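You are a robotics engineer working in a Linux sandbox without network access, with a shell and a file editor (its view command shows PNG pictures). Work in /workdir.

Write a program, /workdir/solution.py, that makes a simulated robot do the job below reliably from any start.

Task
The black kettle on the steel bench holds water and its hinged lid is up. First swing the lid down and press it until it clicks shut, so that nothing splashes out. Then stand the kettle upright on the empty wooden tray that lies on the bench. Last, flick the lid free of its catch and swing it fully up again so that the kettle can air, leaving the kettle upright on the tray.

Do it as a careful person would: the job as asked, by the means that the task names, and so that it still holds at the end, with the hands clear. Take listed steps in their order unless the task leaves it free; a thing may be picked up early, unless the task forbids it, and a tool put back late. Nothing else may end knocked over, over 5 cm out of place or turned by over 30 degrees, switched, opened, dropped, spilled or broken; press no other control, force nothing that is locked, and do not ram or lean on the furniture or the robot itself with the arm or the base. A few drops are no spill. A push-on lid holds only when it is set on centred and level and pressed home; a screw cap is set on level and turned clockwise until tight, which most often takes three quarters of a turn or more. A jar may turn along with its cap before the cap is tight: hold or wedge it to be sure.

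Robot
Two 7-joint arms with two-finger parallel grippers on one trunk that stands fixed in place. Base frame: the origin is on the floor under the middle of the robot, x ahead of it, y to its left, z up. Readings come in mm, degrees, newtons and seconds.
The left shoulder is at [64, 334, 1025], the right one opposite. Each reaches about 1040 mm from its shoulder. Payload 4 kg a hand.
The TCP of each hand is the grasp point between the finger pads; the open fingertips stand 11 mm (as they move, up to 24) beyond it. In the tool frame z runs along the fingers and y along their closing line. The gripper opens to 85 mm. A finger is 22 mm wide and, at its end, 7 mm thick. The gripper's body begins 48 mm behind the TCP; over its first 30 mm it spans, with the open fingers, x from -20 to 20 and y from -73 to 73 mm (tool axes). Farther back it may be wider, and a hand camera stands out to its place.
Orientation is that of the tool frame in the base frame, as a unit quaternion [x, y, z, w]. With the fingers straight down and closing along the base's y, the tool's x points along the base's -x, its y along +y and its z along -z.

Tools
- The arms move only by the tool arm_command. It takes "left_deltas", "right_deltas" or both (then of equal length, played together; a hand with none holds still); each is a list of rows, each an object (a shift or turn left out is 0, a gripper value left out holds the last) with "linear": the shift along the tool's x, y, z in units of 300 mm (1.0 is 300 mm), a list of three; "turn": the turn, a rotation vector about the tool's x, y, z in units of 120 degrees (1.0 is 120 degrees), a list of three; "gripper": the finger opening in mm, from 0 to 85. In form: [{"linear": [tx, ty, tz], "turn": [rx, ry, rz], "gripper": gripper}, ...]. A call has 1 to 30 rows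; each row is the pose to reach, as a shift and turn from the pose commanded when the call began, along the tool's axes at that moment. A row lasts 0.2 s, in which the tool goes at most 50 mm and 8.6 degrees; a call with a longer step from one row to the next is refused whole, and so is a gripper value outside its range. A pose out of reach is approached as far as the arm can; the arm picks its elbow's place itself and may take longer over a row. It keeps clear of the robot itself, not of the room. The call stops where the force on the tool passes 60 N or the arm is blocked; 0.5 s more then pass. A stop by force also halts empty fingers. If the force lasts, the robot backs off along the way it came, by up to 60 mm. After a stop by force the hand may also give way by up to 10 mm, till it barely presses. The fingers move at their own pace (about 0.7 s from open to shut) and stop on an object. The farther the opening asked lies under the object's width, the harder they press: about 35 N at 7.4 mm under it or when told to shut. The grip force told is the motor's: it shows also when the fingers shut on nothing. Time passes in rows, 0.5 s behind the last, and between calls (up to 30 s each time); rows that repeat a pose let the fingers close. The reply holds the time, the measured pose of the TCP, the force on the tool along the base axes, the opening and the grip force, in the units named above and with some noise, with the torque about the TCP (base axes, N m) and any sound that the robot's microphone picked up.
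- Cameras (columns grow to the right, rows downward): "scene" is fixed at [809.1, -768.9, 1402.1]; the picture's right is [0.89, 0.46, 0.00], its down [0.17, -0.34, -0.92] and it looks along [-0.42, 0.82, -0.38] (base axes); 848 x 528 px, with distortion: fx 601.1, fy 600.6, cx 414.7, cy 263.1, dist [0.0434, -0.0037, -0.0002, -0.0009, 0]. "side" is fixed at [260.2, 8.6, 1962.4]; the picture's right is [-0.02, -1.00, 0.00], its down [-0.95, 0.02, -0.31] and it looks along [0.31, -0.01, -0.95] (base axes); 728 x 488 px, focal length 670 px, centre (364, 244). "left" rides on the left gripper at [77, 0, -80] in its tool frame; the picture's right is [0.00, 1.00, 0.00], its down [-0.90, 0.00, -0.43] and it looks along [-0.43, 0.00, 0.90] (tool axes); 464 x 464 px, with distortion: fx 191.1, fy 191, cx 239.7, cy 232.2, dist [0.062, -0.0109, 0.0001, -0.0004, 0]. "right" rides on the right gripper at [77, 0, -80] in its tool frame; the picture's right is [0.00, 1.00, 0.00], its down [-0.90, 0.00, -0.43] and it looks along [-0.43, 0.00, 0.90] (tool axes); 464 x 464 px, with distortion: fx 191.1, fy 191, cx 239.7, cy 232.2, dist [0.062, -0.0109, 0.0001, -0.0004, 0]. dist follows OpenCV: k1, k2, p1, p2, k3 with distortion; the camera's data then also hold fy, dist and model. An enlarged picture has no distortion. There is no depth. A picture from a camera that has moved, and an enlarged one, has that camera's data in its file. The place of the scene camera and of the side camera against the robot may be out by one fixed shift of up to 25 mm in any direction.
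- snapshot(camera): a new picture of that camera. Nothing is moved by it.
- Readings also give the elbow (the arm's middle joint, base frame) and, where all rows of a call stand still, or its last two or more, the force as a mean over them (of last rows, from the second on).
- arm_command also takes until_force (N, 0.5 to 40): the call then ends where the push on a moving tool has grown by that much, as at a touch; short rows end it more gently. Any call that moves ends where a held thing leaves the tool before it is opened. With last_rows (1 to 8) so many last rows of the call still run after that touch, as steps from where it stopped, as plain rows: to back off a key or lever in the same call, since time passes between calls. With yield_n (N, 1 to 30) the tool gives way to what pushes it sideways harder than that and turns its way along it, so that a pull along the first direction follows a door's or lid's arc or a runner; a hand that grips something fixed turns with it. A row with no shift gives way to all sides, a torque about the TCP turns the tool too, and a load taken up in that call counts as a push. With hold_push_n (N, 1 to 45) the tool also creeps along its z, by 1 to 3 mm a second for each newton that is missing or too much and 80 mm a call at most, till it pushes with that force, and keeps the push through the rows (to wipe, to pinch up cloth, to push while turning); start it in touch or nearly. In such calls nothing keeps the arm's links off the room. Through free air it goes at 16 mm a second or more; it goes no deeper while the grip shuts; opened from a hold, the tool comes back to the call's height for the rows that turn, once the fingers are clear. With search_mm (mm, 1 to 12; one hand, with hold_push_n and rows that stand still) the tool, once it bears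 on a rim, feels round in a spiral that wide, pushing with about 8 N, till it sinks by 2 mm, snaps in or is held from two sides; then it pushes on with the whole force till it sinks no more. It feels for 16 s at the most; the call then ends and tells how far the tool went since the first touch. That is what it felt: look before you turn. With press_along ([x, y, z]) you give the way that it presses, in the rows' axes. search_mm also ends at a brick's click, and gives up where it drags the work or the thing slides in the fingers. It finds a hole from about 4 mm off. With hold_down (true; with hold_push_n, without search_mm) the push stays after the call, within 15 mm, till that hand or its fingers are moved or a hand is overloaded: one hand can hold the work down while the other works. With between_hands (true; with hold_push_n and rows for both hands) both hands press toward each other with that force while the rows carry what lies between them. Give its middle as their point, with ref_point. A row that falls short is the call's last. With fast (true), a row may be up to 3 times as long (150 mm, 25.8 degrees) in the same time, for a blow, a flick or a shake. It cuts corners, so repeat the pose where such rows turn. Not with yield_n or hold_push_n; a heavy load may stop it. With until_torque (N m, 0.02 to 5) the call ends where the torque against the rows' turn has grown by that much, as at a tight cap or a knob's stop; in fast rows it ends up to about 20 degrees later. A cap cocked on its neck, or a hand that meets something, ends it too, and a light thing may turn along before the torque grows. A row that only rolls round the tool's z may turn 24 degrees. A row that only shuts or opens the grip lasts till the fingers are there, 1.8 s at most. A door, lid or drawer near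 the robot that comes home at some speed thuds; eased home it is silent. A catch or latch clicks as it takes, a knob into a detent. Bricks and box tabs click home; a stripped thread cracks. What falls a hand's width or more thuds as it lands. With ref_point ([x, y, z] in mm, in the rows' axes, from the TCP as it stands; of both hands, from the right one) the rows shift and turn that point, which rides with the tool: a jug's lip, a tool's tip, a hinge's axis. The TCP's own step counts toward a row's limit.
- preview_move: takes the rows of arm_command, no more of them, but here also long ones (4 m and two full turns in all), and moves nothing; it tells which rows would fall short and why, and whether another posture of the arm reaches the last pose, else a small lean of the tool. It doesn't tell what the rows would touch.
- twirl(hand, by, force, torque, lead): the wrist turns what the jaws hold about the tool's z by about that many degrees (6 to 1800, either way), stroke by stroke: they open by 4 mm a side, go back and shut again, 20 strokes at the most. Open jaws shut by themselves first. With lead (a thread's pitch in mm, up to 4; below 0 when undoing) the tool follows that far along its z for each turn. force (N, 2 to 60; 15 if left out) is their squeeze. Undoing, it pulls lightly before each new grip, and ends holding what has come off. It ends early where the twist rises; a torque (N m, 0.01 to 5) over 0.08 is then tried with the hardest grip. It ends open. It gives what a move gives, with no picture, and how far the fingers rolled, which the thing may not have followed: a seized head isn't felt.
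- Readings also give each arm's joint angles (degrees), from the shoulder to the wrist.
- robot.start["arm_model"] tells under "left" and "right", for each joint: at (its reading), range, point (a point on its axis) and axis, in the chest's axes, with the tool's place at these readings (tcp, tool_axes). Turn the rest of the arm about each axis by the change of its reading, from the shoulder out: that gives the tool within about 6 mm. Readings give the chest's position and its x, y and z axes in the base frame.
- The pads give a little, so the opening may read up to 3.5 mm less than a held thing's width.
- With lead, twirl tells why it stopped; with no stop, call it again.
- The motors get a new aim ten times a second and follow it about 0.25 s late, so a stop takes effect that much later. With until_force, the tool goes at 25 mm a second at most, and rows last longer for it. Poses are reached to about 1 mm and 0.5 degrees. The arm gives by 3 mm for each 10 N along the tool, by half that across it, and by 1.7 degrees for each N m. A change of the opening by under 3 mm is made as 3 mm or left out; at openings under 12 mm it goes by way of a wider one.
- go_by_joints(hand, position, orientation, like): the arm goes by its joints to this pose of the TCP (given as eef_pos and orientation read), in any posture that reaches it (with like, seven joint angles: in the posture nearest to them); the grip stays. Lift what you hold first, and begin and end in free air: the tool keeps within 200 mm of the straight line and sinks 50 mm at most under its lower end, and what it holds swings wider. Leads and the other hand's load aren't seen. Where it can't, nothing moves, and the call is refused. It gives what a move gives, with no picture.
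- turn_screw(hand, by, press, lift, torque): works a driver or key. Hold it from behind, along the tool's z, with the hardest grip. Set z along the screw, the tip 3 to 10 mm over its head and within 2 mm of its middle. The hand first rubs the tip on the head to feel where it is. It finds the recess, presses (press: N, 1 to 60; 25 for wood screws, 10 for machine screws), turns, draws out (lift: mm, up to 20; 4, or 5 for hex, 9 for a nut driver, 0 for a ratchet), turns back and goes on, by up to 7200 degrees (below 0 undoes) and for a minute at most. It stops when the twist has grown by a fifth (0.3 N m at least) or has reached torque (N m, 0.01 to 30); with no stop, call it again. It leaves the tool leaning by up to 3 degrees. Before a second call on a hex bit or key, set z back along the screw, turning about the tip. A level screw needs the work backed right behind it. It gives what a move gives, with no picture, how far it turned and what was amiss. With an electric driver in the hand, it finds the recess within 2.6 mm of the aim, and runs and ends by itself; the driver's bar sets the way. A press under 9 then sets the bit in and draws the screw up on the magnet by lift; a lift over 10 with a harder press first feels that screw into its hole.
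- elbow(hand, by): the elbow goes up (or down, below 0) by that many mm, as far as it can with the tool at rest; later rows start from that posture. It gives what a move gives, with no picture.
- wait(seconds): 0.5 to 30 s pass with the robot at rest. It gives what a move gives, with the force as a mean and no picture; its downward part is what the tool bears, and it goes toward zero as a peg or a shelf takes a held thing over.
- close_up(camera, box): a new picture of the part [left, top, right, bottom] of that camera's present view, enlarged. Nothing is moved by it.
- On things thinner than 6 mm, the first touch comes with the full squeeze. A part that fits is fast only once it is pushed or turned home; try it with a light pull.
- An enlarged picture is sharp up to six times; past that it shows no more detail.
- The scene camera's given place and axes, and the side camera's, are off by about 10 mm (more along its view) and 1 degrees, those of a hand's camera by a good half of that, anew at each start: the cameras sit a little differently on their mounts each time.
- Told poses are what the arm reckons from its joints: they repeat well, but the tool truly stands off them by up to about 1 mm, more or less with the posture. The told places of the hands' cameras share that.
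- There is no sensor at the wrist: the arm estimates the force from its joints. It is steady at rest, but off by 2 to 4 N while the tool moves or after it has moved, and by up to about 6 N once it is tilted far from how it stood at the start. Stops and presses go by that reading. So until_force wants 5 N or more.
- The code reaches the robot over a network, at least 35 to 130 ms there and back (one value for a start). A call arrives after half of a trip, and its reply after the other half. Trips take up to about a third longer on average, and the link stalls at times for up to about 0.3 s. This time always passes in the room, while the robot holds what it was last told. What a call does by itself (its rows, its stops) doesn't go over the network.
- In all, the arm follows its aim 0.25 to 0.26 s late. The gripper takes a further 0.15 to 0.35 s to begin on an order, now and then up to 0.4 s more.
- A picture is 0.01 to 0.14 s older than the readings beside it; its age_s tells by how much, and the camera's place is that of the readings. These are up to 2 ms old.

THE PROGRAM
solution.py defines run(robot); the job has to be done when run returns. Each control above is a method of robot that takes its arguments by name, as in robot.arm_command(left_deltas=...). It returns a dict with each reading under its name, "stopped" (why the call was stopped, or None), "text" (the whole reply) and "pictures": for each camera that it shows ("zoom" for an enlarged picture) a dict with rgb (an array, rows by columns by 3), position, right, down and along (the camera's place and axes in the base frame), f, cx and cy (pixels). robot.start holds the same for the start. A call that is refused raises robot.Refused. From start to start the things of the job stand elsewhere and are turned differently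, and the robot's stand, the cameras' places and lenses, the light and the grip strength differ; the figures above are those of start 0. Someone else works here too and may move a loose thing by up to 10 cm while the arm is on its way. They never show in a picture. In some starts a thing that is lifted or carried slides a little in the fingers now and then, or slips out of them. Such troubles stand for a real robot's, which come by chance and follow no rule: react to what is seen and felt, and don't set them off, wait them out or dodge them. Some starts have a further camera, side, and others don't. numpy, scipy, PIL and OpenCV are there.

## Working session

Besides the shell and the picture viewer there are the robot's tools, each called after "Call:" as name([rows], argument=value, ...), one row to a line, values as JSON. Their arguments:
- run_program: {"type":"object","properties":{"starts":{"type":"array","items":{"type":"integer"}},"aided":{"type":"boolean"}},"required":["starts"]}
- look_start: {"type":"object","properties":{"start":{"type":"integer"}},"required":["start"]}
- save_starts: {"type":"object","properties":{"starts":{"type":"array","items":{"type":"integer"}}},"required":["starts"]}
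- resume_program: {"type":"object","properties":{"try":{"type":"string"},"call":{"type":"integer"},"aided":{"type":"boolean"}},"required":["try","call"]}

Start 0 reads:
t: 0.0
left_eef_pos: [376.1, 15.1, 1238.2]
left_orientation: [0.0, 1.0, -0.001, 0.0]
left_ft_force: [0.0, 0.0, 0.0]
left_moment: [0.0, 0.0, 0.0]
left_finger_gap: 85.0
left_grip_force: 0.0
left_joint angles: [42.5, 22.8, -4.7, 42.0, 2.0, 115.3, 134.0]
left_elbow: [183.1, 224.0, 1413.1]
right_eef_pos: [314.4, -206.1, 1237.7]
right_orientation: [0.0, 1.0, -0.001, -0.001]
right_ft_force: [0.0, 0.0, 0.0]
right_moment: [0.0, 0.0, 0.0]
right_finger_gap: 85.0
right_grip_force: 0.0
right_joint angles: [64.5, -3.5, 35.5, 73.9, 2.1, 109.1, 151.7]
right_elbow: [56.0, -353.1, 1445.1]
chest position: [-0.2, 0.0, 1024.8]
chest axes: [[1.0, -0.0002, 0.0], [0.0002, 1.0, 0.0], [0.0, 0.0, 1.0]]
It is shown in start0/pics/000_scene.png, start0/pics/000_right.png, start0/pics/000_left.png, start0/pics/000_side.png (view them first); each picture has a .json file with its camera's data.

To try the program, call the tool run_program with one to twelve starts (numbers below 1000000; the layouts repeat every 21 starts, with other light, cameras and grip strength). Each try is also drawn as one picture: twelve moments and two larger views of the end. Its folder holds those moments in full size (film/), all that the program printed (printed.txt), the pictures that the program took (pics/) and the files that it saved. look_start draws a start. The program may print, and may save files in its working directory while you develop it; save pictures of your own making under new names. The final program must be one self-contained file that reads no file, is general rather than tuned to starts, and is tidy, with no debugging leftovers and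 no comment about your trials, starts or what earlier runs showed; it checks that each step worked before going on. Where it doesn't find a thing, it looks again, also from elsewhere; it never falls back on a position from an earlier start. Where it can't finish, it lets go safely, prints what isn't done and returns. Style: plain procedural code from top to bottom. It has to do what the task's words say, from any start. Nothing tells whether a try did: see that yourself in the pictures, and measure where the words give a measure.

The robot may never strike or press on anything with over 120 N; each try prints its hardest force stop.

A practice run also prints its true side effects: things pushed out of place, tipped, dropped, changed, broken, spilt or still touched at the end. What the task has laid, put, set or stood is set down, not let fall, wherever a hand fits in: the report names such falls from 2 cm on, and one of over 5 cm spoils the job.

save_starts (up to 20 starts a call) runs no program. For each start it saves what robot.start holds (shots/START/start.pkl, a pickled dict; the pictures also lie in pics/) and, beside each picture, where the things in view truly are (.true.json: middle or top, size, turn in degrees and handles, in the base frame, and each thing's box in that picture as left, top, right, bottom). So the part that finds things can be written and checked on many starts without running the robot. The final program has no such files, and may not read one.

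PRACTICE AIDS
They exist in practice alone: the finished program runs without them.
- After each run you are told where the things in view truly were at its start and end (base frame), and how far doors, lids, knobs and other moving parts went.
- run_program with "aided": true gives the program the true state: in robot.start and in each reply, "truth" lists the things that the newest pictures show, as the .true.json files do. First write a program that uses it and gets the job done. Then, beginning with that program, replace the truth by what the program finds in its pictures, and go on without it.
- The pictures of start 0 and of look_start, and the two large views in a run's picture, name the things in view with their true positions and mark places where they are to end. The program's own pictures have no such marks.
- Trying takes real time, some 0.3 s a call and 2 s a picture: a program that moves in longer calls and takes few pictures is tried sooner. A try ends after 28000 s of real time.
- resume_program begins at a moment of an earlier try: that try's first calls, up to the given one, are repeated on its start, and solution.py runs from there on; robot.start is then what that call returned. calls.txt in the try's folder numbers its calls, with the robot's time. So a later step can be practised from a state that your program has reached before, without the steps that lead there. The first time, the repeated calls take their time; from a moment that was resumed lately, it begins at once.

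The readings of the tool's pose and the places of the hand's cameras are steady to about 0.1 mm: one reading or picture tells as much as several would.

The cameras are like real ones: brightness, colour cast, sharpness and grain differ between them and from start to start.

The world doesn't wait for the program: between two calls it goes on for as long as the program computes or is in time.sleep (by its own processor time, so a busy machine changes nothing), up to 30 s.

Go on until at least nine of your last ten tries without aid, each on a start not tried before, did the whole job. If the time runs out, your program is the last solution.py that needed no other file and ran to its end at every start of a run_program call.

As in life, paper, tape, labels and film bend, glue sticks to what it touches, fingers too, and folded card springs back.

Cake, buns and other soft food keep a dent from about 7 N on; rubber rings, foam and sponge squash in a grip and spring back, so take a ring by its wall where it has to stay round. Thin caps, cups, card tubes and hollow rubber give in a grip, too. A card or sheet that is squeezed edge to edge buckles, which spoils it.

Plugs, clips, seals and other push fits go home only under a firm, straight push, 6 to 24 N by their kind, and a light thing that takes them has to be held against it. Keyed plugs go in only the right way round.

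```bash
cd /workdir; ls -laR . | head -50; cat start0/pics/*.json; nproc; free -g; python3 -V; pip list 2>/dev/null | head -80
```

```text
.:
total 16
drwxr-xr-x  4 agent agent 4096 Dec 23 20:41 .
drwxr-xr-x 22 root  root  4096 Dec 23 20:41 ..
drwxr-xr-x  2 agent agent 4096 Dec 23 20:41 pics
drwxr-xr-x  3 agent agent 4096 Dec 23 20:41 start0

./pics:
total 8
drwxr-xr-x 2 agent agent 4096 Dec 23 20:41 .
drwxr-xr-x 4 agent agent 4096 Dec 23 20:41 ..

./start0:
total 12
drwxr-xr-x 3 agent agent 4096 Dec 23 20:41 .
drwxr-xr-x 4 agent agent 4096 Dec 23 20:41 ..
drwxr-xr-x 2 agent agent 4096 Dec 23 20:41 pics

./start0/pics:
total 1588
drwxr-xr-x 2 agent agent   4096 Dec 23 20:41 .
drwxr-xr-x 3 agent agent   4096 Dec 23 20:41 ..
-rw-r--r-- 1 agent agent    272 Jan  1  1970 000_left.json
-rw-r--r-- 1 agent agent 282972 Jan  1  1970 000_left.png
-rw-r--r-- 1 agent agent    271 Jan  1  1970 000_right.json
-rw-r--r-- 1 agent agent 266436 Jan  1  1970 000_right.png
-rw-r--r-- 1 agent agent    276 Jan  1  1970 000_scene.json
-rw-r--r-- 1 agent agent 625392 Jan  1  1970 000_scene.png
-rw-r--r-- 1 agent agent    194 Jan  1  1970 000_side.json
-rw-r--r-- 1 agent agent 417518 Jan  1  1970 000_side.png
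{"position": [299.0, 16.2, 1316.3], "right": [-0.0007, 1.0, -0.0011], "down": [0.9025, 0.0011, 0.4307], "along": [0.4307, -0.0007, -0.9025], "f": 191.1, "cx": 239.7, "cy": 232.2, "fy": 191.0, "dist": [0.062, -0.0109, 0.0001, -0.0004, 0], "model": "radial", "age_s": 0.037}{"position": [237.9, -206.1, 1317.7], "right": [-0.001, 1.0, -0.0012], "down": [0.9033, 0.0015, 0.429], "along": [0.429, -0.0007, -0.9033], "f": 191.1, "cx": 239.7, "cy": 232.2, "fy": 191.0, "dist": [0.062, -0.0109, 0.0001, -0.0004, 0], "model": "radial", "age_s": 0.028}{"position": [809.1, -768.9, 1402.1], "right": [0.8903, 0.4554, 0.0], "down": [0.1744, -0.3409, -0.9238], "along": [-0.4207, 0.8225, -0.3829], "f": 601.1, "cx": 414.7, "cy": 263.1, "fy": 600.6, "dist": [0.0434, -0.0037, -0.0002, -0.0009, 0], "model": "radial", "age_s": 0.089}{"position": [260.2, 8.6, 1962.4], "right": [-0.0194, -0.9998, 0.0], "down": [-0.9513, 0.0185, -0.3077], "along": [0.3076, -0.006, -0.9515], "f": 670.4, "cx": 364.0, "cy": 244.0, "age_s": 0.071}2
               total        used        free      shared  buff/cache   available
Mem:               3           0           3           0           0           3
Swap:              0           0           0
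Python 3.13.15
```

View /workdir/start0/pics/000_scene.png

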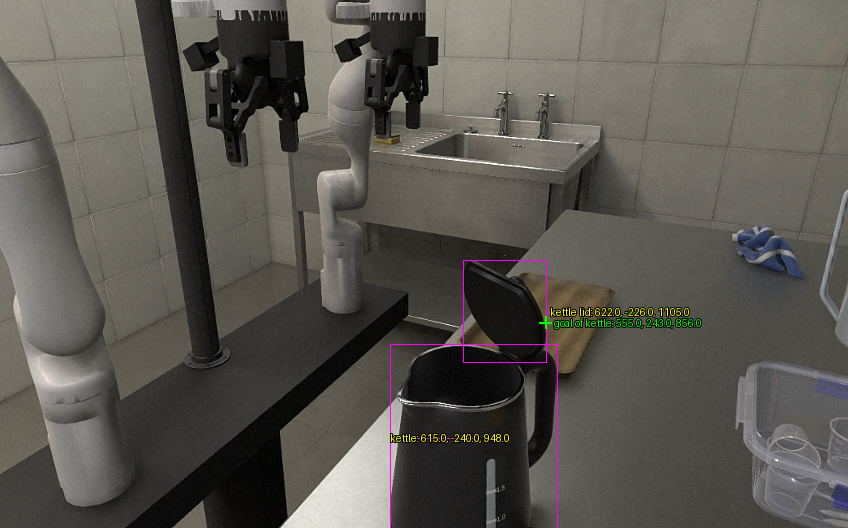

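View /workdir/start0/pics/000_side.png

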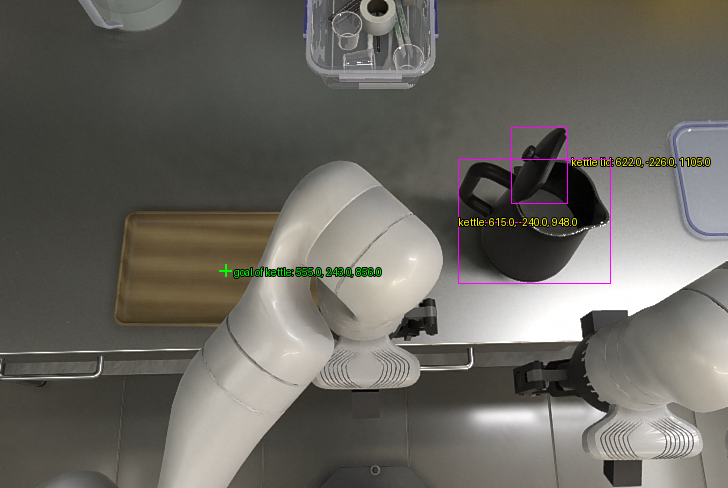

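View /workdir/start0/pics/000_left.png

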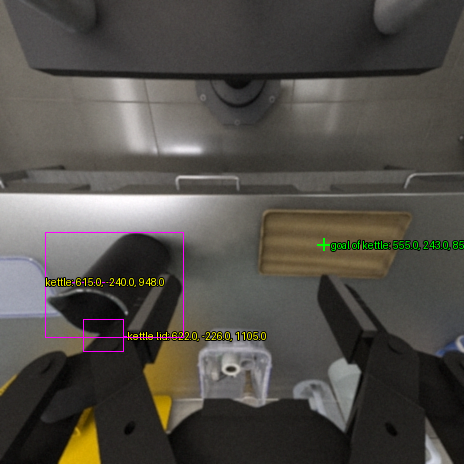

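View /workdir/start0/pics/000_right.png

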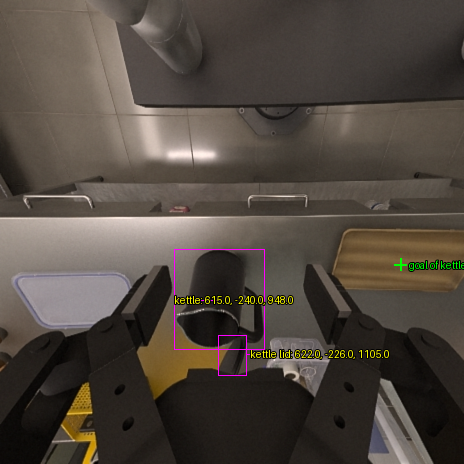

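Call:
save_starts(starts=[0,1,2,3,4,5,6,7,8,9,10,11,12,13,14,15,16,17,18,19])

```text
shots/0: start.pkl, pics/000_scene.true.json, pics/000_right.true.json, pics/000_left.true.json, pics/000_side.true.json
shots/1: start.pkl, pics/000_scene.true.json, pics/000_right.true.json, pics/000_left.true.json, pics/000_side.true.json
shots/2: start.pkl, pics/000_scene.true.json, pics/000_right.true.json, pics/000_left.true.json, pics/000_side.true.json
shots/3: start.pkl, pics/000_scene.true.json, pics/000_right.true.json, pics/000_left.true.json, pics/000_side.true.json
shots/4: start.pkl, pics/000_scene.true.json, pics/000_right.true.json, pics/000_left.true.json, pics/000_side.true.json
shots/5: start.pkl, pics/000_scene.true.json, pics/000_right.true.json, pics/000_left.true.json, pics/000_side.true.json
shots/6: start.pkl, pics/000_scene.true.json, pics/000_right.true.json, pics/000_left.true.json, pics/000_side.true.json
shots/7: start.pkl, pics/000_scene.true.json, pics/000_right.true.json, pics/000_left.true.json, pics/000_side.true.json
shots/8: start.pkl, pics/000_scene.true.json, pics/000_right.true.json, pics/000_left.true.json, pics/000_side.true.json
shots/9: start.pkl, pics/000_scene.true.json, pics/000_right.true.json, pics/000_left.true.json, pics/000_side.true.json
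shots/10: start.pkl, pics/000_scene.true.json, pics/000_right.true.json, pics/000_left.true.json, pics/000_side.true.json
shots/11: start.pkl, pics/000_scene.true.json, pics/000_right.true.json, pics/000_left.true.json, pics/000_side.true.json
shots/12: start.pkl, pics/000_scene.true.json, pics/000_right.true.json, pics/000_left.true.json, pics/000_side.true.json
shots/13: start.pkl, pics/000_scene.true.json, pics/000_right.true.json, pics/000_left.true.json, pics/000_side.true.json
shots/14: start.pkl, pics/000_scene.true.json, pics/000_right.true.json, pics/000_left.true.json, pics/000_side.true.json
shots/15: start.pkl, pics/000_scene.true.json, pics/000_right.true.json, pics/000_left.true.json, pics/000_side.true.json
shots/16: start.pkl, pics/000_scene.true.json, pics/000_right.true.json, pics/000_left.true.json, pics/000_side.true.json
shots/17: start.pkl, pics/000_scene.true.json, pics/000_right.true.json, pics/000_left.true.json, pics/000_side.true.json
shots/18: start.pkl, pics/000_scene.true.json, pics/000_right.true.json, pics/000_left.true.json, pics/000_side.true.json
shots/19: start.pkl, pics/000_scene.true.json, pics/000_right.true.json, pics/000_left.true.json, pics/000_side.true.json
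```

```bash
cd /workdir; python3 -c "
import numpy, scipy, cv2, PIL; print(numpy.__version__, scipy.__version__, cv2.__version__, PIL.__version__)
import importlib
for m in ['matplotlib','skimage','sklearn','torch','mujoco','numba']:
    try: importlib.import_module(m); print(m,'ok')
    except Exception as e: print(m,'no')
"
```

```text
2.3.5 1.16.1 4.12.0 12.3.0
matplotlib no
skimage no
sklearn no
torch no
mujoco ok
numba no
```

Call:
save_starts(starts=[20,21,22,23,24,25,26,27,28,29,30,31,32,33,34,35,36,37,38,39])

```text
shots/20: start.pkl, pics/000_scene.true.json, pics/000_right.true.json, pics/000_left.true.json, pics/000_side.true.json
shots/21: start.pkl, pics/000_scene.true.json, pics/000_right.true.json, pics/000_left.true.json, pics/000_side.true.json
shots/22: start.pkl, pics/000_scene.true.json, pics/000_right.true.json, pics/000_left.true.json, pics/000_side.true.json
shots/23: start.pkl, pics/000_scene.true.json, pics/000_right.true.json, pics/000_left.true.json, pics/000_side.true.json
shots/24: start.pkl, pics/000_scene.true.json, pics/000_right.true.json, pics/000_left.true.json, pics/000_side.true.json
shots/25: start.pkl, pics/000_scene.true.json, pics/000_right.true.json, pics/000_left.true.json, pics/000_side.true.json
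shots/26: start.pkl, pics/000_scene.true.json, pics/000_right.true.json, pics/000_left.true.json, pics/000_side.true.json
shots/27: start.pkl, pics/000_scene.true.json, pics/000_right.true.json, pics/000_left.true.json, pics/000_side.true.json
shots/28: start.pkl, pics/000_scene.true.json, pics/000_right.true.json, pics/000_left.true.json, pics/000_side.true.json
shots/29: start.pkl, pics/000_scene.true.json, pics/000_right.true.json, pics/000_left.true.json, pics/000_side.true.json
shots/30: start.pkl, pics/000_scene.true.json, pics/000_right.true.json, pics/000_left.true.json, pics/000_side.true.json
shots/31: start.pkl, pics/000_scene.true.json, pics/000_right.true.json, pics/000_left.true.json, pics/000_side.true.json
shots/32: start.pkl, pics/000_scene.true.json, pics/000_right.true.json, pics/000_left.true.json, pics/000_side.true.json
shots/33: start.pkl, pics/000_scene.true.json, pics/000_right.true.json, pics/000_left.true.json, pics/000_side.true.json
shots/34: start.pkl, pics/000_scene.true.json, pics/000_right.true.json, pics/000_left.true.json, pics/000_side.true.json
shots/35: start.pkl, pics/000_scene.true.json, pics/000_right.true.json, pics/000_left.true.json, pics/000_side.true.json
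shots/36: start.pkl, pics/000_scene.true.json, pics/000_right.true.json, pics/000_left.true.json, pics/000_side.true.json
shots/37: start.pkl, pics/000_scene.true.json, pics/000_right.true.json, pics/000_left.true.json, pics/000_side.true.json
shots/38: start.pkl, pics/000_scene.true.json, pics/000_right.true.json, pics/000_left.true.json, pics/000_side.true.json
shots/39: start.pkl, pics/000_scene.true.json, pics/000_right.true.json, pics/000_left.true.json, pics/000_side.true.json
```

```bash
cd /workdir; ls shots/0 shots/0/pics; cat shots/0/pics/000_scene.true.json; echo; cat shots/0/pics/000_side.true.json; python3 -c "
import pickle, numpy as np
d=pickle.load(open('shots/0/start.pkl','rb'))
def show(d,ind=0):
    for k,v in d.items():
        if isinstance(v,dict): print(' '*ind,k); show(v,ind+2)
        elif isinstance(v,np.ndarray) and v.size>50: print(' '*ind,k,v.shape)
        else: print(' '*ind,k,v)
show(d)
"
```

```text
shots/0:
pics
start.pkl

shots/0/pics:
000_left.json
000_left.png
000_left.true.json
000_right.json
000_right.png
000_right.true.json
000_scene.json
000_scene.png
000_scene.true.json
000_side.json
000_side.png
000_side.true.json
{"time_s": 0.0, "things": [{"name": "kettle lid", "centre": [622.0, -226.0, 1105.0], "handles": [[631.0, -210.0, 1127.0]], "moves": "turns", "axis": [-0.88, 0.48, 0.0], "pivot": [630.0, -213.0, 1049.0], "now": 74.9, "shut_open": [0.0, 82.0], "box": [463, 260, 546, 362]}, {"name": "kettle", "centre": [615.0, -240.0, 948.0], "size": [219.0, 156.0, 196.0], "yaw": 61.0, "tilt": 0, "foot_top_z": [850.0, 1046.0], "handles": [[660.0, -158.0, 963.0]], "box": [390, 344, 557, 532]}, {"name": "wood tray", "top": [555.0, 243.0, 856.0], "size": [336.0, 176.0], "yaw": 88.0}]}
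{"time_s": 0.0, "things": [{"name": "kettle lid", "centre": [622.0, -226.0, 1105.0], "handles": [[631.0, -210.0, 1127.0]], "moves": "turns", "axis": [-0.88, 0.48, 0.0], "pivot": [630.0, -213.0, 1049.0], "now": 74.9, "shut_open": [0.0, 82.0], "box": [511, 127, 567, 203]}, {"name": "kettle", "centre": [615.0, -240.0, 948.0], "size": [219.0, 156.0, 196.0], "yaw": 61.0, "tilt": 0, "foot_top_z": [850.0, 1046.0], "handles": [[660.0, -158.0, 963.0]], "box": [458, 159, 610, 283]}, {"name": "wood tray", "top": [555.0, 243.0, 856.0], "size": [336.0, 176.0], "yaw": 88.0}]} stopped None
 text t: 0.0
left_eef_pos: [376.1, 15.1, 1238.2]
left_orientation: [0.0, 1.0, -0.001, 0.0]
left_ft_force: [0.0, 0.0, 0.0]
left_moment: [0.0, 0.0, 0.0]
left_finger_gap: 85.0
left_grip_force: 0.0
left_joint angles: [42.5, 22.8, -4.7, 42.0, 2.0, 115.3, 134.0]
left_elbow: [183.1, 224.0, 1413.1]
right_eef_pos: [314.4, -206.1, 1237.7]
right_orientation: [0.0, 1.0, -0.001, -0.001]
right_ft_force: [0.0, 0.0, 0.0]
right_moment: [0.0, 0.0, 0.0]
right_finger_gap: 85.0
right_grip_force: 0.0
right_joint angles: [64.5, -3.5, 35.5, 73.9, 2.1, 109.1, 151.7]
right_elbow: [56.0, -353.1, 1445.1]
chest position: [-0.2, 0.0, 1024.8]
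chest axes: [[1.0, -0.0002, 0.0], [0.0002, 1.0, 0.0], [0.0, 0.0, 1.0]]
 t 0.0
 left_eef_pos [376.1, 15.1, 1238.2]
 left_orientation [0.0, 1.0, -0.001, 0.0]
 left_ft_force [0.0, 0.0, 0.0]
 left_moment [0.0, 0.0, 0.0]
 left_finger_gap 85.0
 left_grip_force 0.0
 left_joint angles [42.5, 22.8, -4.7, 42.0, 2.0, 115.3, 134.0]
 left_elbow [183.1, 224.0, 1413.1]
 right_eef_pos [314.4, -206.1, 1237.7]
 right_orientation [0.0, 1.0, -0.001, -0.001]
 right_ft_force [0.0, 0.0, 0.0]
 right_moment [0.0, 0.0, 0.0]
 right_finger_gap 85.0
 right_grip_force 0.0
 right_joint angles [64.5, -3.5, 35.5, 73.9, 2.1, 109.1, 151.7]
 right_elbow [56.0, -353.1, 1445.1]
 chest position [-0.2, 0.0, 1024.8]
 chest axes [[1.0, -0.0002, 0.0], [0.0002, 1.0, 0.0], [0.0, 0.0, 1.0]]
 pictures
   scene
     position [ 809.1 -768.9 1402.1]
     right [0.8903 0.4554 0.    ]
     down [ 0.1744 -0.3409 -0.9238]
     along [-0.4207  0.8225 -0.3829]
     f 601.1
     cx 414.7
     cy 263.1
     fy 600.6
     dist [ 0.0434 -0.0037 -0.0002 -0.0009  0.    ]
     model radial
     age_s 0.089
     rgb (528, 848, 3)
   right
     position [ 237.9 -206.1 1317.7]
     right [-0.001   1.     -0.0012]
     down [0.9033 0.0015 0.429 ]
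     along [ 4.290e-01 -7.000e-04 -9.033e-01]
     f 191.1
     cx 239.7
     cy 232.2
     fy 191.0
     dist [ 0.062  -0.0109  0.0001 -0.0004  0.    ]
     model radial
     age_s 0.028
     rgb (464, 464, 3)
   left
     position [ 299.    16.2 1316.3]
     right [-7.0e-04  1.0e+00 -1.1e-03]
     down [0.9025 0.0011 0.4307]
     along [ 4.307e-01 -7.000e-04 -9.025e-01]
     f 191.1
     cx 239.7
     cy 232.2
     fy 191.0
     dist [ 0.062  -0.0109  0.0001 -0.0004  0.    ]
     model radial
     age_s 0.037
     rgb (464, 464, 3)
   side
     position [ 260.2    8.6 1962.4]
     right [-0.0194 -0.9998  0.    ]
     down [-0.9513  0.0185 -0.3077]
     along [ 0.3076 -0.006  -0.9515]
     f 670.4
     cx 364.0
     cy 244.0
     age_s 0.071
     rgb (488, 728, 3)
 arm_model
   left
     at [42.48, 22.76, -4.71, 41.96, 1.96, 115.28, 134.01]
     range [[-175.0, 175.0], [-126.0, 126.0], [-175.0, 175.0], [2.0, 145.0], [-175.0, 175.0], [-117.0, 117.0], [-175.0, 175.0]]
     point [[60.0, 330.0, -128.4], [63.6, 334.0, 0.0], [128.0, 283.7, 194.0], [183.3, 224.4, 388.2], [309.7, 84.6, 477.6], [376.1, 15.7, 522.9], [376.0, 15.3, 355.5]]
     axis [[0.0, 0.0, -1.0], [0.6753, 0.7375, 0.0], [0.2853, -0.2612, 0.9221], [0.7289, 0.6839, -0.0318], [0.6283, -0.6497, 0.4279], [0.7191, 0.6949, -0.0008], [0.0, -0.0012, -1.0]]
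     slides [False, False, False, False, False, False, False]
     tcp [376.0, 15.2, 213.4]
     tool_axes [[-1.0, -0.0001, 0.0], [-0.0001, 1.0, -0.0012], [0.0, -0.0012, -1.0]]
   right
     at [64.48, -3.49, 35.53, 73.9, 2.14, 109.05, 151.72]
     range [[-175.0, 175.0], [-126.0, 126.0], [-175.0, 175.0], [2.0, 145.0], [-175.0, 175.0], [-117.0, 117.0], [-175.0, 175.0]]
     point [[60.0, -330.0, -128.4], [64.9, -332.3, 0.0], [65.1, -346.6, 210.0], [56.5, -352.6, 420.2], [227.0, -253.5, 488.0], [315.1, -205.9, 522.4], [314.7, -205.9, 355.0]]
     axis [[0.0, 0.0, 1.0], [-0.9024, 0.4308, 0.0], [0.0262, 0.0549, -0.9981], [-0.4846, 0.874, 0.0354], [-0.8328, -0.4486, -0.3244], [-0.4743, 0.8804, 0.0001], [0.0019, 0.0009, 1.0]]
     slides [False, False, False, False, False, False, False]
     tcp [314.4, -206.0, 212.9]
     tool_axes [[-1.0, -0.0005, 0.0019], [-0.0005, 1.0, -0.0009], [-0.0019, -0.0009, -1.0]]
```

```bash
cd /workdir; cat > tab.py <<'E'
import json,glob,pickle,numpy as np
for s in range(40):
    T={}
    for f in glob.glob(f'shots/{s}/pics/*.true.json'):
        for t in json.load(open(f))['things']: T[t['name']]=t
    d=pickle.load(open(f'shots/{s}/start.pkl','rb'))
    k=T['kettle'];l=T['kettle lid'];w=T['wood tray']
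    print(s,'K',k['centre'],k['size'],k['yaw'],k['foot_top_z'],'H',k['handles'],'L',l['pivot'],l['now'],l['shut_open'],l['handles'],'T',w['top'],w['size'],w['yaw'], [n for n in T if n not in('kettle','kettle lid','wood tray')])
    print('     ',d['left_eef_pos'],d['right_eef_pos'],d['chest position'],list(d['pictures']),d['pictures']['scene']['position'],d['pictures']['left']['f'],d['pictures']['left']['rgb'].shape)
E
python3 tab.py
python3 - <<'E'
from PIL import Image
import pickle
for cam in ['scene','side','right']:
    ims=[]
    for s in range(21):
        d=pickle.load(open(f'/workdir/shots/{s}/start.pkl','rb'))
        if cam in d['pictures']: ims.append(Image.fromarray(d['pictures'][cam]['rgb']).resize((480,300) if cam!='right' else (380,380)))
    w,h=ims[0].size
    n=4 if cam!='right' else 5
    M=Image.new('RGB',(w*n,h*((len(ims)+n-1)//n)))
    for i,im in enumerate(ims): M.paste(im,(w*(i%n),h*(i//n)))
    M.save(f'/workdir/pics/m_{cam}.png')
E
```

```text
0 K [615.0, -240.0, 948.0] [219.0, 156.0, 196.0] 61.0 [850.0, 1046.0] H [[660.0, -158.0, 963.0]] L [630.0, -213.0, 1049.0] 74.9 [0.0, 82.0] [[631.0, -210.0, 1127.0]] T [555.0, 243.0, 856.0] [336.0, 176.0] 88.0 []
      [376.1, 15.1, 1238.2] [314.4, -206.1, 1237.7] [-0.2, 0.0, 1024.8] ['scene', 'right', 'left', 'side'] [ 809.1 -768.9 1402.1] 191.1 (464, 464, 3)
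1 K [569.0, -273.0, 948.0] [219.0, 156.0, 196.0] 77.0 [850.0, 1046.0] H [[591.0, -182.0, 963.0]] L [576.0, -243.0, 1049.0] 74.9 [0.0, 82.0] [[577.0, -240.0, 1127.0]] T [676.0, 215.0, 856.0] [336.0, 176.0] -99.0 []
      [373.0, 52.4, 1237.5] [335.3, -314.4, 1237.7] [-0.1, -0.1, 1024.9] ['scene', 'right', 'left', 'side'] [1036.5 -708.5 1336.4] 191.1 (464, 464, 3)
2 K [602.0, -211.0, 948.0] [219.0, 156.0, 196.0] 177.0 [850.0, 1046.0] H [[508.0, -206.0, 963.0]] L [572.0, -210.0, 1049.0] 74.9 [0.0, 82.0] [[568.0, -210.0, 1127.0]] T [587.0, 151.0, 856.0] [336.0, 176.0] 22.0 ['wooden tray']
      [370.6, 66.2, 1237.6] [318.2, -200.5, 1238.0] [-0.0, 0.0, 1024.9] ['scene', 'right', 'left', 'side'] [1022.3  666.6 1255.6] 191.1 (464, 464, 3)
3 K [598.0, -166.0, 948.0] [219.0, 156.0, 196.0] -143.0 [850.0, 1046.0] H [[523.0, -222.0, 963.0]] L [574.0, -184.0, 1049.0] 74.9 [0.0, 82.0] [[571.0, -186.0, 1127.0]] T [536.0, 80.0, 856.0] [336.0, 176.0] -179.0 ['wooden tray', 'kettle switch']
      [363.8, 96.6, 1237.8] [306.2, -218.2, 1237.6] [-0.1, 0.0, 1024.9] ['scene', 'right', 'left', 'side'] [1157.8 -457.2 1335. ] 191.1 (464, 464, 3)
4 K [619.0, -177.0, 948.0] [219.0, 156.0, 196.0] -104.0 [850.0, 1046.0] H [[597.0, -268.0, 963.0]] L [612.0, -206.0, 1049.0] 74.9 [0.0, 82.0] [[611.0, -209.0, 1127.0]] T [590.0, 172.0, 856.0] [336.0, 176.0] -21.0 ['kettle switch']
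      [359.3, 110.9, 1238.1] [329.5, -181.2, 1238.1] [-0.1, 0.2, 1024.6] ['scene', 'right', 'left', 'side'] [1217.6 -467.2 1325.7] 191.1 (464, 464, 3)
5 K [633.0, -275.0, 948.0] [219.0, 156.0, 196.0] -101.0 [850.0, 1046.0] H [[616.0, -367.0, 963.0]] L [627.0, -305.0, 1049.0] 74.9 [0.0, 82.0] [[627.0, -308.0, 1127.0]] T [632.0, 157.0, 856.0] [336.0, 176.0] 67.0 ['kettle switch']
      [375.8, -2.3, 1237.9] [284.2, -245.3, 1237.4] [-0.1, 0.2, 1024.6] ['scene', 'right', 'left', 'side'] [  447.2 -1176.5  1501. ] 191.1 (464, 464, 3)
6 K [597.0, -133.0, 948.0] [219.0, 156.0, 196.0] -39.0 [850.0, 1046.0] H [[670.0, -192.0, 963.0]] L [621.0, -152.0, 1049.0] 74.9 [0.0, 82.0] [[623.0, -154.0, 1127.0]] T [524.0, 306.0, 856.0] [336.0, 176.0] -17.0 ['kettle switch']
      [362.3, 99.9, 1237.9] [323.3, -193.1, 1237.4] [-0.1, 0.1, 1024.8] ['scene', 'right', 'left', 'side'] [ 890.8 1234.1 1328.6] 191.1 (464, 464, 3)
7 K [739.0, -312.0, 948.0] [219.0, 156.0, 196.0] -125.0 [850.0, 1046.0] H [[685.0, -388.0, 963.0]] L [722.0, -336.0, 1049.0] 74.9 [0.0, 82.0] [[720.0, -339.0, 1127.0]] T [632.0, 230.0, 856.0] [336.0, 176.0] -51.0 []
      [371.1, 59.1, 1237.6] [304.8, -220.3, 1237.2] [0.1, -0.1, 1024.7] ['scene', 'right', 'left', 'side'] [  54.4 1076.6 1521.9] 191.1 (464, 464, 3)
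8 K [545.0, -160.0, 948.0] [219.0, 156.0, 196.0] -9.0 [850.0, 1046.0] H [[637.0, -176.0, 963.0]] L [575.0, -165.0, 1049.0] 74.9 [0.0, 82.0] [[578.0, -166.0, 1127.0]] T [487.0, 271.0, 856.0] [336.0, 176.0] -106.0 ['kettle switch']
      [372.7, 52.6, 1237.0] [301.5, -225.6, 1237.5] [0.1, 0.1, 1024.7] ['scene', 'right', 'left', 'side'] [ 137.2  836.6 1434.9] 191.1 (464, 464, 3)
9 K [619.0, -167.0, 948.0] [219.0, 156.0, 196.0] -34.0 [850.0, 1046.0] H [[697.0, -219.0, 963.0]] L [644.0, -184.0, 1049.0] 74.9 [0.0, 82.0] [[647.0, -186.0, 1127.0]] T [678.0, 358.0, 856.0] [336.0, 176.0] -77.0 []
      [367.9, 78.7, 1237.8] [318.0, -200.8, 1237.8] [-0.0, -0.2, 1024.9] ['scene', 'right', 'left', 'side'] [ 916.4  931.  1307. ] 191.1 (464, 464, 3)
10 K [632.0, -279.0, 948.0] [219.0, 156.0, 196.0] -71.0 [850.0, 1046.0] H [[662.0, -367.0, 963.0]] L [642.0, -307.0, 1049.0] 74.9 [0.0, 82.0] [[643.0, -310.0, 1127.0]] T [575.0, 195.0, 856.0] [336.0, 176.0] -10.0 ['kettle switch']
      [373.8, 44.0, 1238.1] [336.5, -313.5, 1237.4] [0.0, -0.0, 1024.8] ['scene', 'right', 'left', 'side'] [1390.  -245.3 1258.3] 191.1 (464, 464, 3)
11 K [583.0, -265.0, 948.0] [219.0, 156.0, 196.0] -20.0 [850.0, 1046.0] H [[671.0, -297.0, 963.0]] L [612.0, -275.0, 1049.0] 74.9 [0.0, 82.0] [[615.0, -276.0, 1127.0]] T [502.0, 160.0, 856.0] [336.0, 176.0] 0.0 ['wooden tray']
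      [375.7, 18.2, 1238.3] [292.9, -237.0, 1237.8] [0.0, -0.0, 1024.9] ['scene', 'right', 'left', 'side'] [1044.5  514.6 1385.3] 191.1 (464, 464, 3)
12 K [498.0, -336.0, 948.0] [219.0, 156.0, 196.0] 94.0 [850.0, 1046.0] H [[491.0, -242.0, 963.0]] L [496.0, -306.0, 1049.0] 74.9 [0.0, 82.0] [[495.0, -302.0, 1127.0]] T [693.0, 292.0, 856.0] [336.0, 176.0] -173.0 ['wooden tray']
      [373.5, 335.0, 1128.9] [284.3, -360.7, 1237.6] [0.0, 0.1, 1024.9] ['scene', 'right', 'left', 'side'] [ 134.9 -784.3 1378. ] 191.1 (464, 464, 3)
13 K [745.0, -190.0, 948.0] [219.0, 156.0, 196.0] -75.0 [850.0, 1046.0] H [[769.0, -280.0, 963.0]] L [753.0, -219.0, 1049.0] 74.9 [0.0, 82.0] [[754.0, -222.0, 1127.0]] T [676.0, 251.0, 856.0] [336.0, 176.0] 106.0 []
      [365.0, 92.1, 1237.9] [294.5, -234.2, 1238.1] [-0.1, 0.0, 1024.8] ['scene', 'right', 'left', 'side'] [1254.9  494.2 1468.2] 191.1 (464, 464, 3)
14 K [624.0, -244.0, 948.0] [219.0, 156.0, 196.0] 73.0 [850.0, 1046.0] H [[651.0, -154.0, 963.0]] L [633.0, -215.0, 1049.0] 74.9 [0.0, 82.0] [[634.0, -212.0, 1127.0]] T [601.0, 182.0, 856.0] [336.0, 176.0] 46.0 []
      [375.4, 19.5, 1238.2] [308.8, -215.1, 1237.6] [0.1, -0.2, 1024.8] ['scene', 'right', 'left', 'side'] [ 772.4 -797.2 1413.7] 191.1 (464, 464, 3)
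15 K [578.0, -148.0, 948.0] [219.0, 156.0, 196.0] 177.0 [850.0, 1046.0] H [[484.0, -143.0, 963.0]] L [548.0, -146.0, 1049.0] 74.9 [0.0, 82.0] [[544.0, -146.0, 1127.0]] T [656.0, 236.0, 856.0] [336.0, 176.0] -90.0 ['kettle switch']
      [368.2, 79.4, 1237.7] [313.9, -206.7, 1237.7] [0.0, 0.0, 1024.8] ['scene', 'right', 'left', 'side'] [ 298.8 1199.5 1416.5] 191.1 (464, 464, 3)
16 K [694.0, -322.0, 948.0] [219.0, 156.0, 196.0] -84.0 [850.0, 1046.0] H [[705.0, -415.0, 963.0]] L [698.0, -352.0, 1049.0] 74.9 [0.0, 82.0] [[698.0, -356.0, 1127.0]] T [574.0, 262.0, 856.0] [336.0, 176.0] -103.0 ['kettle switch']
      [372.7, 53.5, 1237.4] [345.2, -303.5, 1237.7] [0.1, -0.1, 1024.8] ['scene', 'right', 'left', 'side'] [1236.4 -574.3 1407.4] 191.1 (464, 464, 3)
17 K [718.0, -310.0, 948.0] [219.0, 156.0, 196.0] 175.0 [850.0, 1046.0] H [[624.0, -302.0, 963.0]] L [688.0, -308.0, 1049.0] 74.9 [0.0, 82.0] [[684.0, -307.0, 1127.0]] T [688.0, 119.0, 856.0] [336.0, 176.0] 76.0 []
      [376.3, 17.2, 1237.3] [317.3, -332.6, 1237.6] [0.0, 0.0, 1024.8] ['scene', 'right', 'left', 'side'] [ 962.7 -781.8 1303.6] 191.1 (464, 464, 3)
18 K [730.0, -282.0, 948.0] [219.0, 156.0, 196.0] -129.0 [850.0, 1046.0] H [[671.0, -355.0, 963.0]] L [711.0, -306.0, 1049.0] 74.9 [0.0, 82.0] [[709.0, -308.0, 1127.0]] T [561.0, 162.0, 856.0] [336.0, 176.0] -100.0 []
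      [376.2, 1.5, 1237.6] [337.8, -312.3, 1238.1] [0.1, 0.0, 1024.8] ['scene', 'right', 'left', 'side'] [ 341.1 1087.1 1587.5] 191.1 (464, 464, 3)
19 K [653.0, -272.0, 948.0] [219.0, 156.0, 196.0] 72.0 [850.0, 1046.0] H [[681.0, -183.0, 963.0]] L [662.0, -244.0, 1049.0] 74.9 [0.0, 82.0] [[663.0, -240.0, 1127.0]] T [606.0, 210.0, 856.0] [336.0, 176.0] -6.0 []
      [372.6, 51.4, 1237.8] [323.1, -327.4, 1238.2] [0.0, 0.2, 1024.8] ['scene', 'right', 'left', 'side'] [ 963.  -725.6 1465.8] 191.1 (464, 464, 3)
20 K [503.0, -279.0, 948.0] [219.0, 156.0, 196.0] 165.0 [850.0, 1046.0] H [[412.0, -254.0, 963.0]] L [474.0, -271.0, 1049.0] 74.9 [0.0, 82.0] [[470.0, -270.0, 1127.0]] T [696.0, 356.0, 856.0] [336.0, 176.0] 179.0 []
      [373.0, 52.0, 1257.5] [223.8, -636.1, 1237.5] [0.0, 0.1, 1025.1] ['scene', 'right', 'left', 'side'] [ 524.6  932.4 1333. ] 191.1 (464, 464, 3)
21 K [615.0, -240.0, 948.0] [219.0, 156.0, 196.0] 61.0 [850.0, 1046.0] H [[660.0, -158.0, 963.0]] L [630.0, -213.0, 1049.0] 74.9 [0.0, 82.0] [[631.0, -210.0, 1127.0]] T [555.0, 243.0, 856.0] [336.0, 176.0] 88.0 []
      [374.0, 36.0, 1237.8] [335.5, -314.4, 1237.8] [-0.1, 0.0, 1025.0] ['scene', 'right', 'left', 'side'] [  97.6 1161.2 1325.5] 191.1 (464, 464, 3)
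22 K [569.0, -273.0, 948.0] [219.0, 156.0, 196.0] 77.0 [850.0, 1046.0] H [[591.0, -182.0, 963.0]] L [576.0, -243.0, 1049.0] 74.9 [0.0, 82.0] [[577.0, -240.0, 1127.0]] T [676.0, 215.0, 856.0] [336.0, 176.0] -99.0 []
      [375.7, 23.9, 1237.6] [327.5, -322.2, 1237.8] [0.0, 0.1, 1024.8] ['scene', 'right', 'left', 'side'] [1009.7 -729.4 1324.5] 191.1 (464, 464, 3)
23 K [602.0, -211.0, 948.0] [219.0, 156.0, 196.0] 177.0 [850.0, 1046.0] H [[508.0, -206.0, 963.0]] L [572.0, -210.0, 1049.0] 74.9 [0.0, 82.0] [[568.0, -210.0, 1127.0]] T [587.0, 151.0, 856.0] [336.0, 176.0] 22.0 ['kettle switch']
      [374.6, 33.0, 1238.3] [336.2, -313.8, 1237.8] [0.0, 0.1, 1024.8] ['scene', 'right', 'left', 'side'] [1144.6  947.4 1495.2] 191.1 (464, 464, 3)
24 K [598.0, -166.0, 948.0] [219.0, 156.0, 196.0] -143.0 [850.0, 1046.0] H [[523.0, -222.0, 963.0]] L [574.0, -184.0, 1049.0] 74.9 [0.0, 82.0] [[571.0, -186.0, 1127.0]] T [536.0, 80.0, 856.0] [336.0, 176.0] -179.0 ['wooden tray', 'kettle switch']
      [373.3, 46.3, 1237.4] [294.8, -233.3, 1237.8] [0.2, -0.0, 1025.0] ['scene', 'right', 'left', 'side'] [ 826.  -774.6 1237.9] 191.1 (464, 464, 3)
25 K [619.0, -177.0, 948.0] [219.0, 156.0, 196.0] -104.0 [850.0, 1046.0] H [[597.0, -268.0, 963.0]] L [612.0, -206.0, 1049.0] 74.9 [0.0, 82.0] [[611.0, -209.0, 1127.0]] T [590.0, 172.0, 856.0] [336.0, 176.0] -21.0 ['kettle switch']
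      [359.9, 109.9, 1237.6] [300.5, -226.0, 1237.8] [0.1, 0.1, 1024.7] ['scene', 'right', 'left', 'side'] [1230.1 -392.6 1369.4] 191.1 (464, 464, 3)
26 K [633.0, -275.0, 948.0] [219.0, 156.0, 196.0] -101.0 [850.0, 1046.0] H [[616.0, -367.0, 963.0]] L [627.0, -305.0, 1049.0] 74.9 [0.0, 82.0] [[627.0, -308.0, 1127.0]] T [632.0, 157.0, 856.0] [336.0, 176.0] 67.0 []
      [375.2, 22.7, 1237.5] [278.6, -252.9, 1278.6] [0.0, -0.0, 1024.9] ['scene', 'right', 'left', 'side'] [1229.  -502.7 1295.1] 191.1 (464, 464, 3)
27 K [597.0, -133.0, 948.0] [219.0, 156.0, 196.0] -39.0 [850.0, 1046.0] H [[670.0, -192.0, 963.0]] L [621.0, -152.0, 1049.0] 74.9 [0.0, 82.0] [[623.0, -154.0, 1127.0]] T [524.0, 306.0, 856.0] [336.0, 176.0] -17.0 ['kettle switch']
      [369.8, 69.5, 1237.9] [310.7, -212.2, 1237.6] [-0.0, 0.2, 1024.9] ['scene', 'right', 'left', 'side'] [1097.6 1050.5 1595.2] 191.1 (464, 464, 3)
28 K [739.0, -312.0, 948.0] [219.0, 156.0, 196.0] -125.0 [850.0, 1046.0] H [[685.0, -388.0, 963.0]] L [722.0, -336.0, 1049.0] 74.9 [0.0, 82.0] [[720.0, -339.0, 1127.0]] T [632.0, 230.0, 856.0] [336.0, 176.0] -51.0 []
      [375.7, -0.6, 1238.6] [296.2, -231.9, 1237.6] [-0.0, -0.1, 1024.7] ['scene', 'right', 'left', 'side'] [  59.9 1079.1 1533.5] 191.1 (464, 464, 3)
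29 K [545.0, -160.0, 948.0] [219.0, 156.0, 196.0] -9.0 [850.0, 1046.0] H [[637.0, -176.0, 963.0]] L [575.0, -165.0, 1049.0] 74.9 [0.0, 82.0] [[578.0, -166.0, 1127.0]] T [487.0, 271.0, 856.0] [336.0, 176.0] -106.0 ['kettle switch']
      [374.0, 46.8, 1238.2] [301.3, -225.0, 1237.7] [-0.1, 0.0, 1024.8] ['scene', 'right', 'left', 'side'] [ 165.5  853.6 1421.7] 191.1 (464, 464, 3)
30 K [619.0, -167.0, 948.0] [219.0, 156.0, 196.0] -34.0 [850.0, 1046.0] H [[697.0, -219.0, 963.0]] L [644.0, -184.0, 1049.0] 74.9 [0.0, 82.0] [[647.0, -186.0, 1127.0]] T [678.0, 358.0, 856.0] [336.0, 176.0] -77.0 []
      [354.7, 126.0, 1238.0] [324.5, -190.7, 1237.5] [0.1, -0.0, 1024.8] ['scene', 'right', 'left', 'side'] [ 603.7  959.9 1454.6] 191.1 (464, 464, 3)
31 K [632.0, -279.0, 948.0] [219.0, 156.0, 196.0] -71.0 [850.0, 1046.0] H [[662.0, -368.0, 963.0]] L [642.0, -307.0, 1049.0] 74.9 [0.0, 82.0] [[643.0, -311.0, 1127.0]] T [575.0, 195.0, 856.0] [336.0, 176.0] -10.0 []
      [372.0, 54.7, 1237.7] [261.4, -271.5, 1268.8] [-0.2, 0.1, 1024.8] ['scene', 'right', 'left', 'side'] [1326.  -179.1 1376.4] 191.1 (464, 464, 3)
32 K [583.0, -265.0, 948.0] [219.0, 156.0, 196.0] -20.0 [850.0, 1046.0] H [[671.0, -297.0, 963.0]] L [612.0, -275.0, 1049.0] 74.9 [0.0, 82.0] [[615.0, -276.0, 1127.0]] T [502.0, 160.0, 856.0] [336.0, 176.0] 0.0 ['wooden tray', 'kettle switch']
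      [374.4, 42.9, 1237.8] [337.5, -312.6, 1237.6] [-0.1, -0.2, 1024.8] ['scene', 'right', 'left', 'side'] [ 644.1  753.5 1272.9] 191.1 (464, 464, 3)
33 K [498.0, -336.0, 948.0] [219.0, 156.0, 196.0] 94.0 [850.0, 1046.0] H [[491.0, -242.0, 963.0]] L [496.0, -306.0, 1049.0] 74.9 [0.0, 82.0] [[495.0, -302.0, 1127.0]] T [693.0, 292.0, 856.0] [336.0, 176.0] -173.0 ['wooden tray']
      [373.6, 335.1, 1129.1] [290.4, -356.9, 1237.9] [-0.1, 0.1, 1024.7] ['scene', 'right', 'left', 'side'] [-9.000e-01 -6.816e+02  1.396e+03] 191.1 (464, 464, 3)
34 K [745.0, -190.0, 948.0] [219.0, 156.0, 196.0] -75.0 [850.0, 1046.0] H [[769.0, -280.0, 963.0]] L [753.0, -219.0, 1049.0] 74.9 [0.0, 82.0] [[754.0, -222.0, 1127.0]] T [676.0, 251.0, 856.0] [336.0, 176.0] 106.0 []
      [362.7, 99.5, 1238.6] [293.7, -235.0, 1237.8] [0.1, -0.1, 1024.9] ['scene', 'right', 'left', 'side'] [-375.  -709.8 1291. ] 191.1 (464, 464, 3)
35 K [624.0, -244.0, 948.0] [219.0, 156.0, 196.0] 73.0 [850.0, 1046.0] H [[651.0, -154.0, 963.0]] L [633.0, -215.0, 1049.0] 74.9 [0.0, 82.0] [[634.0, -212.0, 1127.0]] T [601.0, 182.0, 856.0] [336.0, 176.0] 46.0 []
      [375.5, 20.8, 1238.2] [293.1, -236.0, 1237.7] [-0.1, -0.1, 1024.8] ['scene', 'right', 'left', 'side'] [  361.7 -1127.5  1572.7] 191.1 (464, 464, 3)
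36 K [578.0, -148.0, 948.0] [219.0, 156.0, 196.0] 177.0 [850.0, 1046.0] H [[484.0, -143.0, 963.0]] L [548.0, -146.0, 1049.0] 74.9 [0.0, 82.0] [[544.0, -146.0, 1127.0]] T [656.0, 236.0, 856.0] [336.0, 176.0] -90.0 ['kettle switch']
      [366.7, 85.3, 1237.8] [336.1, -169.1, 1238.2] [-0.2, -0.1, 1024.8] ['scene', 'right', 'left', 'side'] [ 783.5 -670.6 1306. ] 191.1 (464, 464, 3)
37 K [694.0, -322.0, 948.0] [219.0, 156.0, 196.0] -84.0 [850.0, 1046.0] H [[705.0, -415.0, 963.0]] L [698.0, -352.0, 1049.0] 74.9 [0.0, 82.0] [[698.0, -356.0, 1127.0]] T [574.0, 262.0, 856.0] [336.0, 176.0] -103.0 []
      [373.4, 43.6, 1237.8] [325.5, -324.3, 1237.9] [0.1, -0.0, 1024.8] ['scene', 'right', 'left', 'side'] [1403.8  223.9 1439.4] 191.1 (464, 464, 3)
38 K [718.0, -310.0, 948.0] [219.0, 156.0, 196.0] 175.0 [850.0, 1046.0] H [[624.0, -302.0, 963.0]] L [688.0, -308.0, 1049.0] 74.9 [0.0, 82.0] [[684.0, -307.0, 1127.0]] T [688.0, 119.0, 856.0] [336.0, 176.0] 76.0 []
      [375.5, 24.8, 1237.8] [265.9, -266.6, 1268.1] [-0.1, -0.0, 1024.9] ['scene', 'right', 'left', 'side'] [ 498.9  799.8 1293.6] 191.1 (464, 464, 3)
39 K [730.0, -282.0, 948.0] [219.0, 156.0, 196.0] -129.0 [850.0, 1046.0] H [[671.0, -355.0, 963.0]] L [711.0, -306.0, 1049.0] 74.9 [0.0, 82.0] [[709.0, -308.0, 1127.0]] T [561.0, 162.0, 856.0] [336.0, 176.0] -100.0 ['wooden tray']
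      [375.6, 18.5, 1238.1] [267.0, -265.4, 1261.4] [0.0, -0.0, 1024.9] ['scene', 'right', 'left', 'side'] [1330.1 -434.2 1359.2] 191.1 (464, 464, 3)
```

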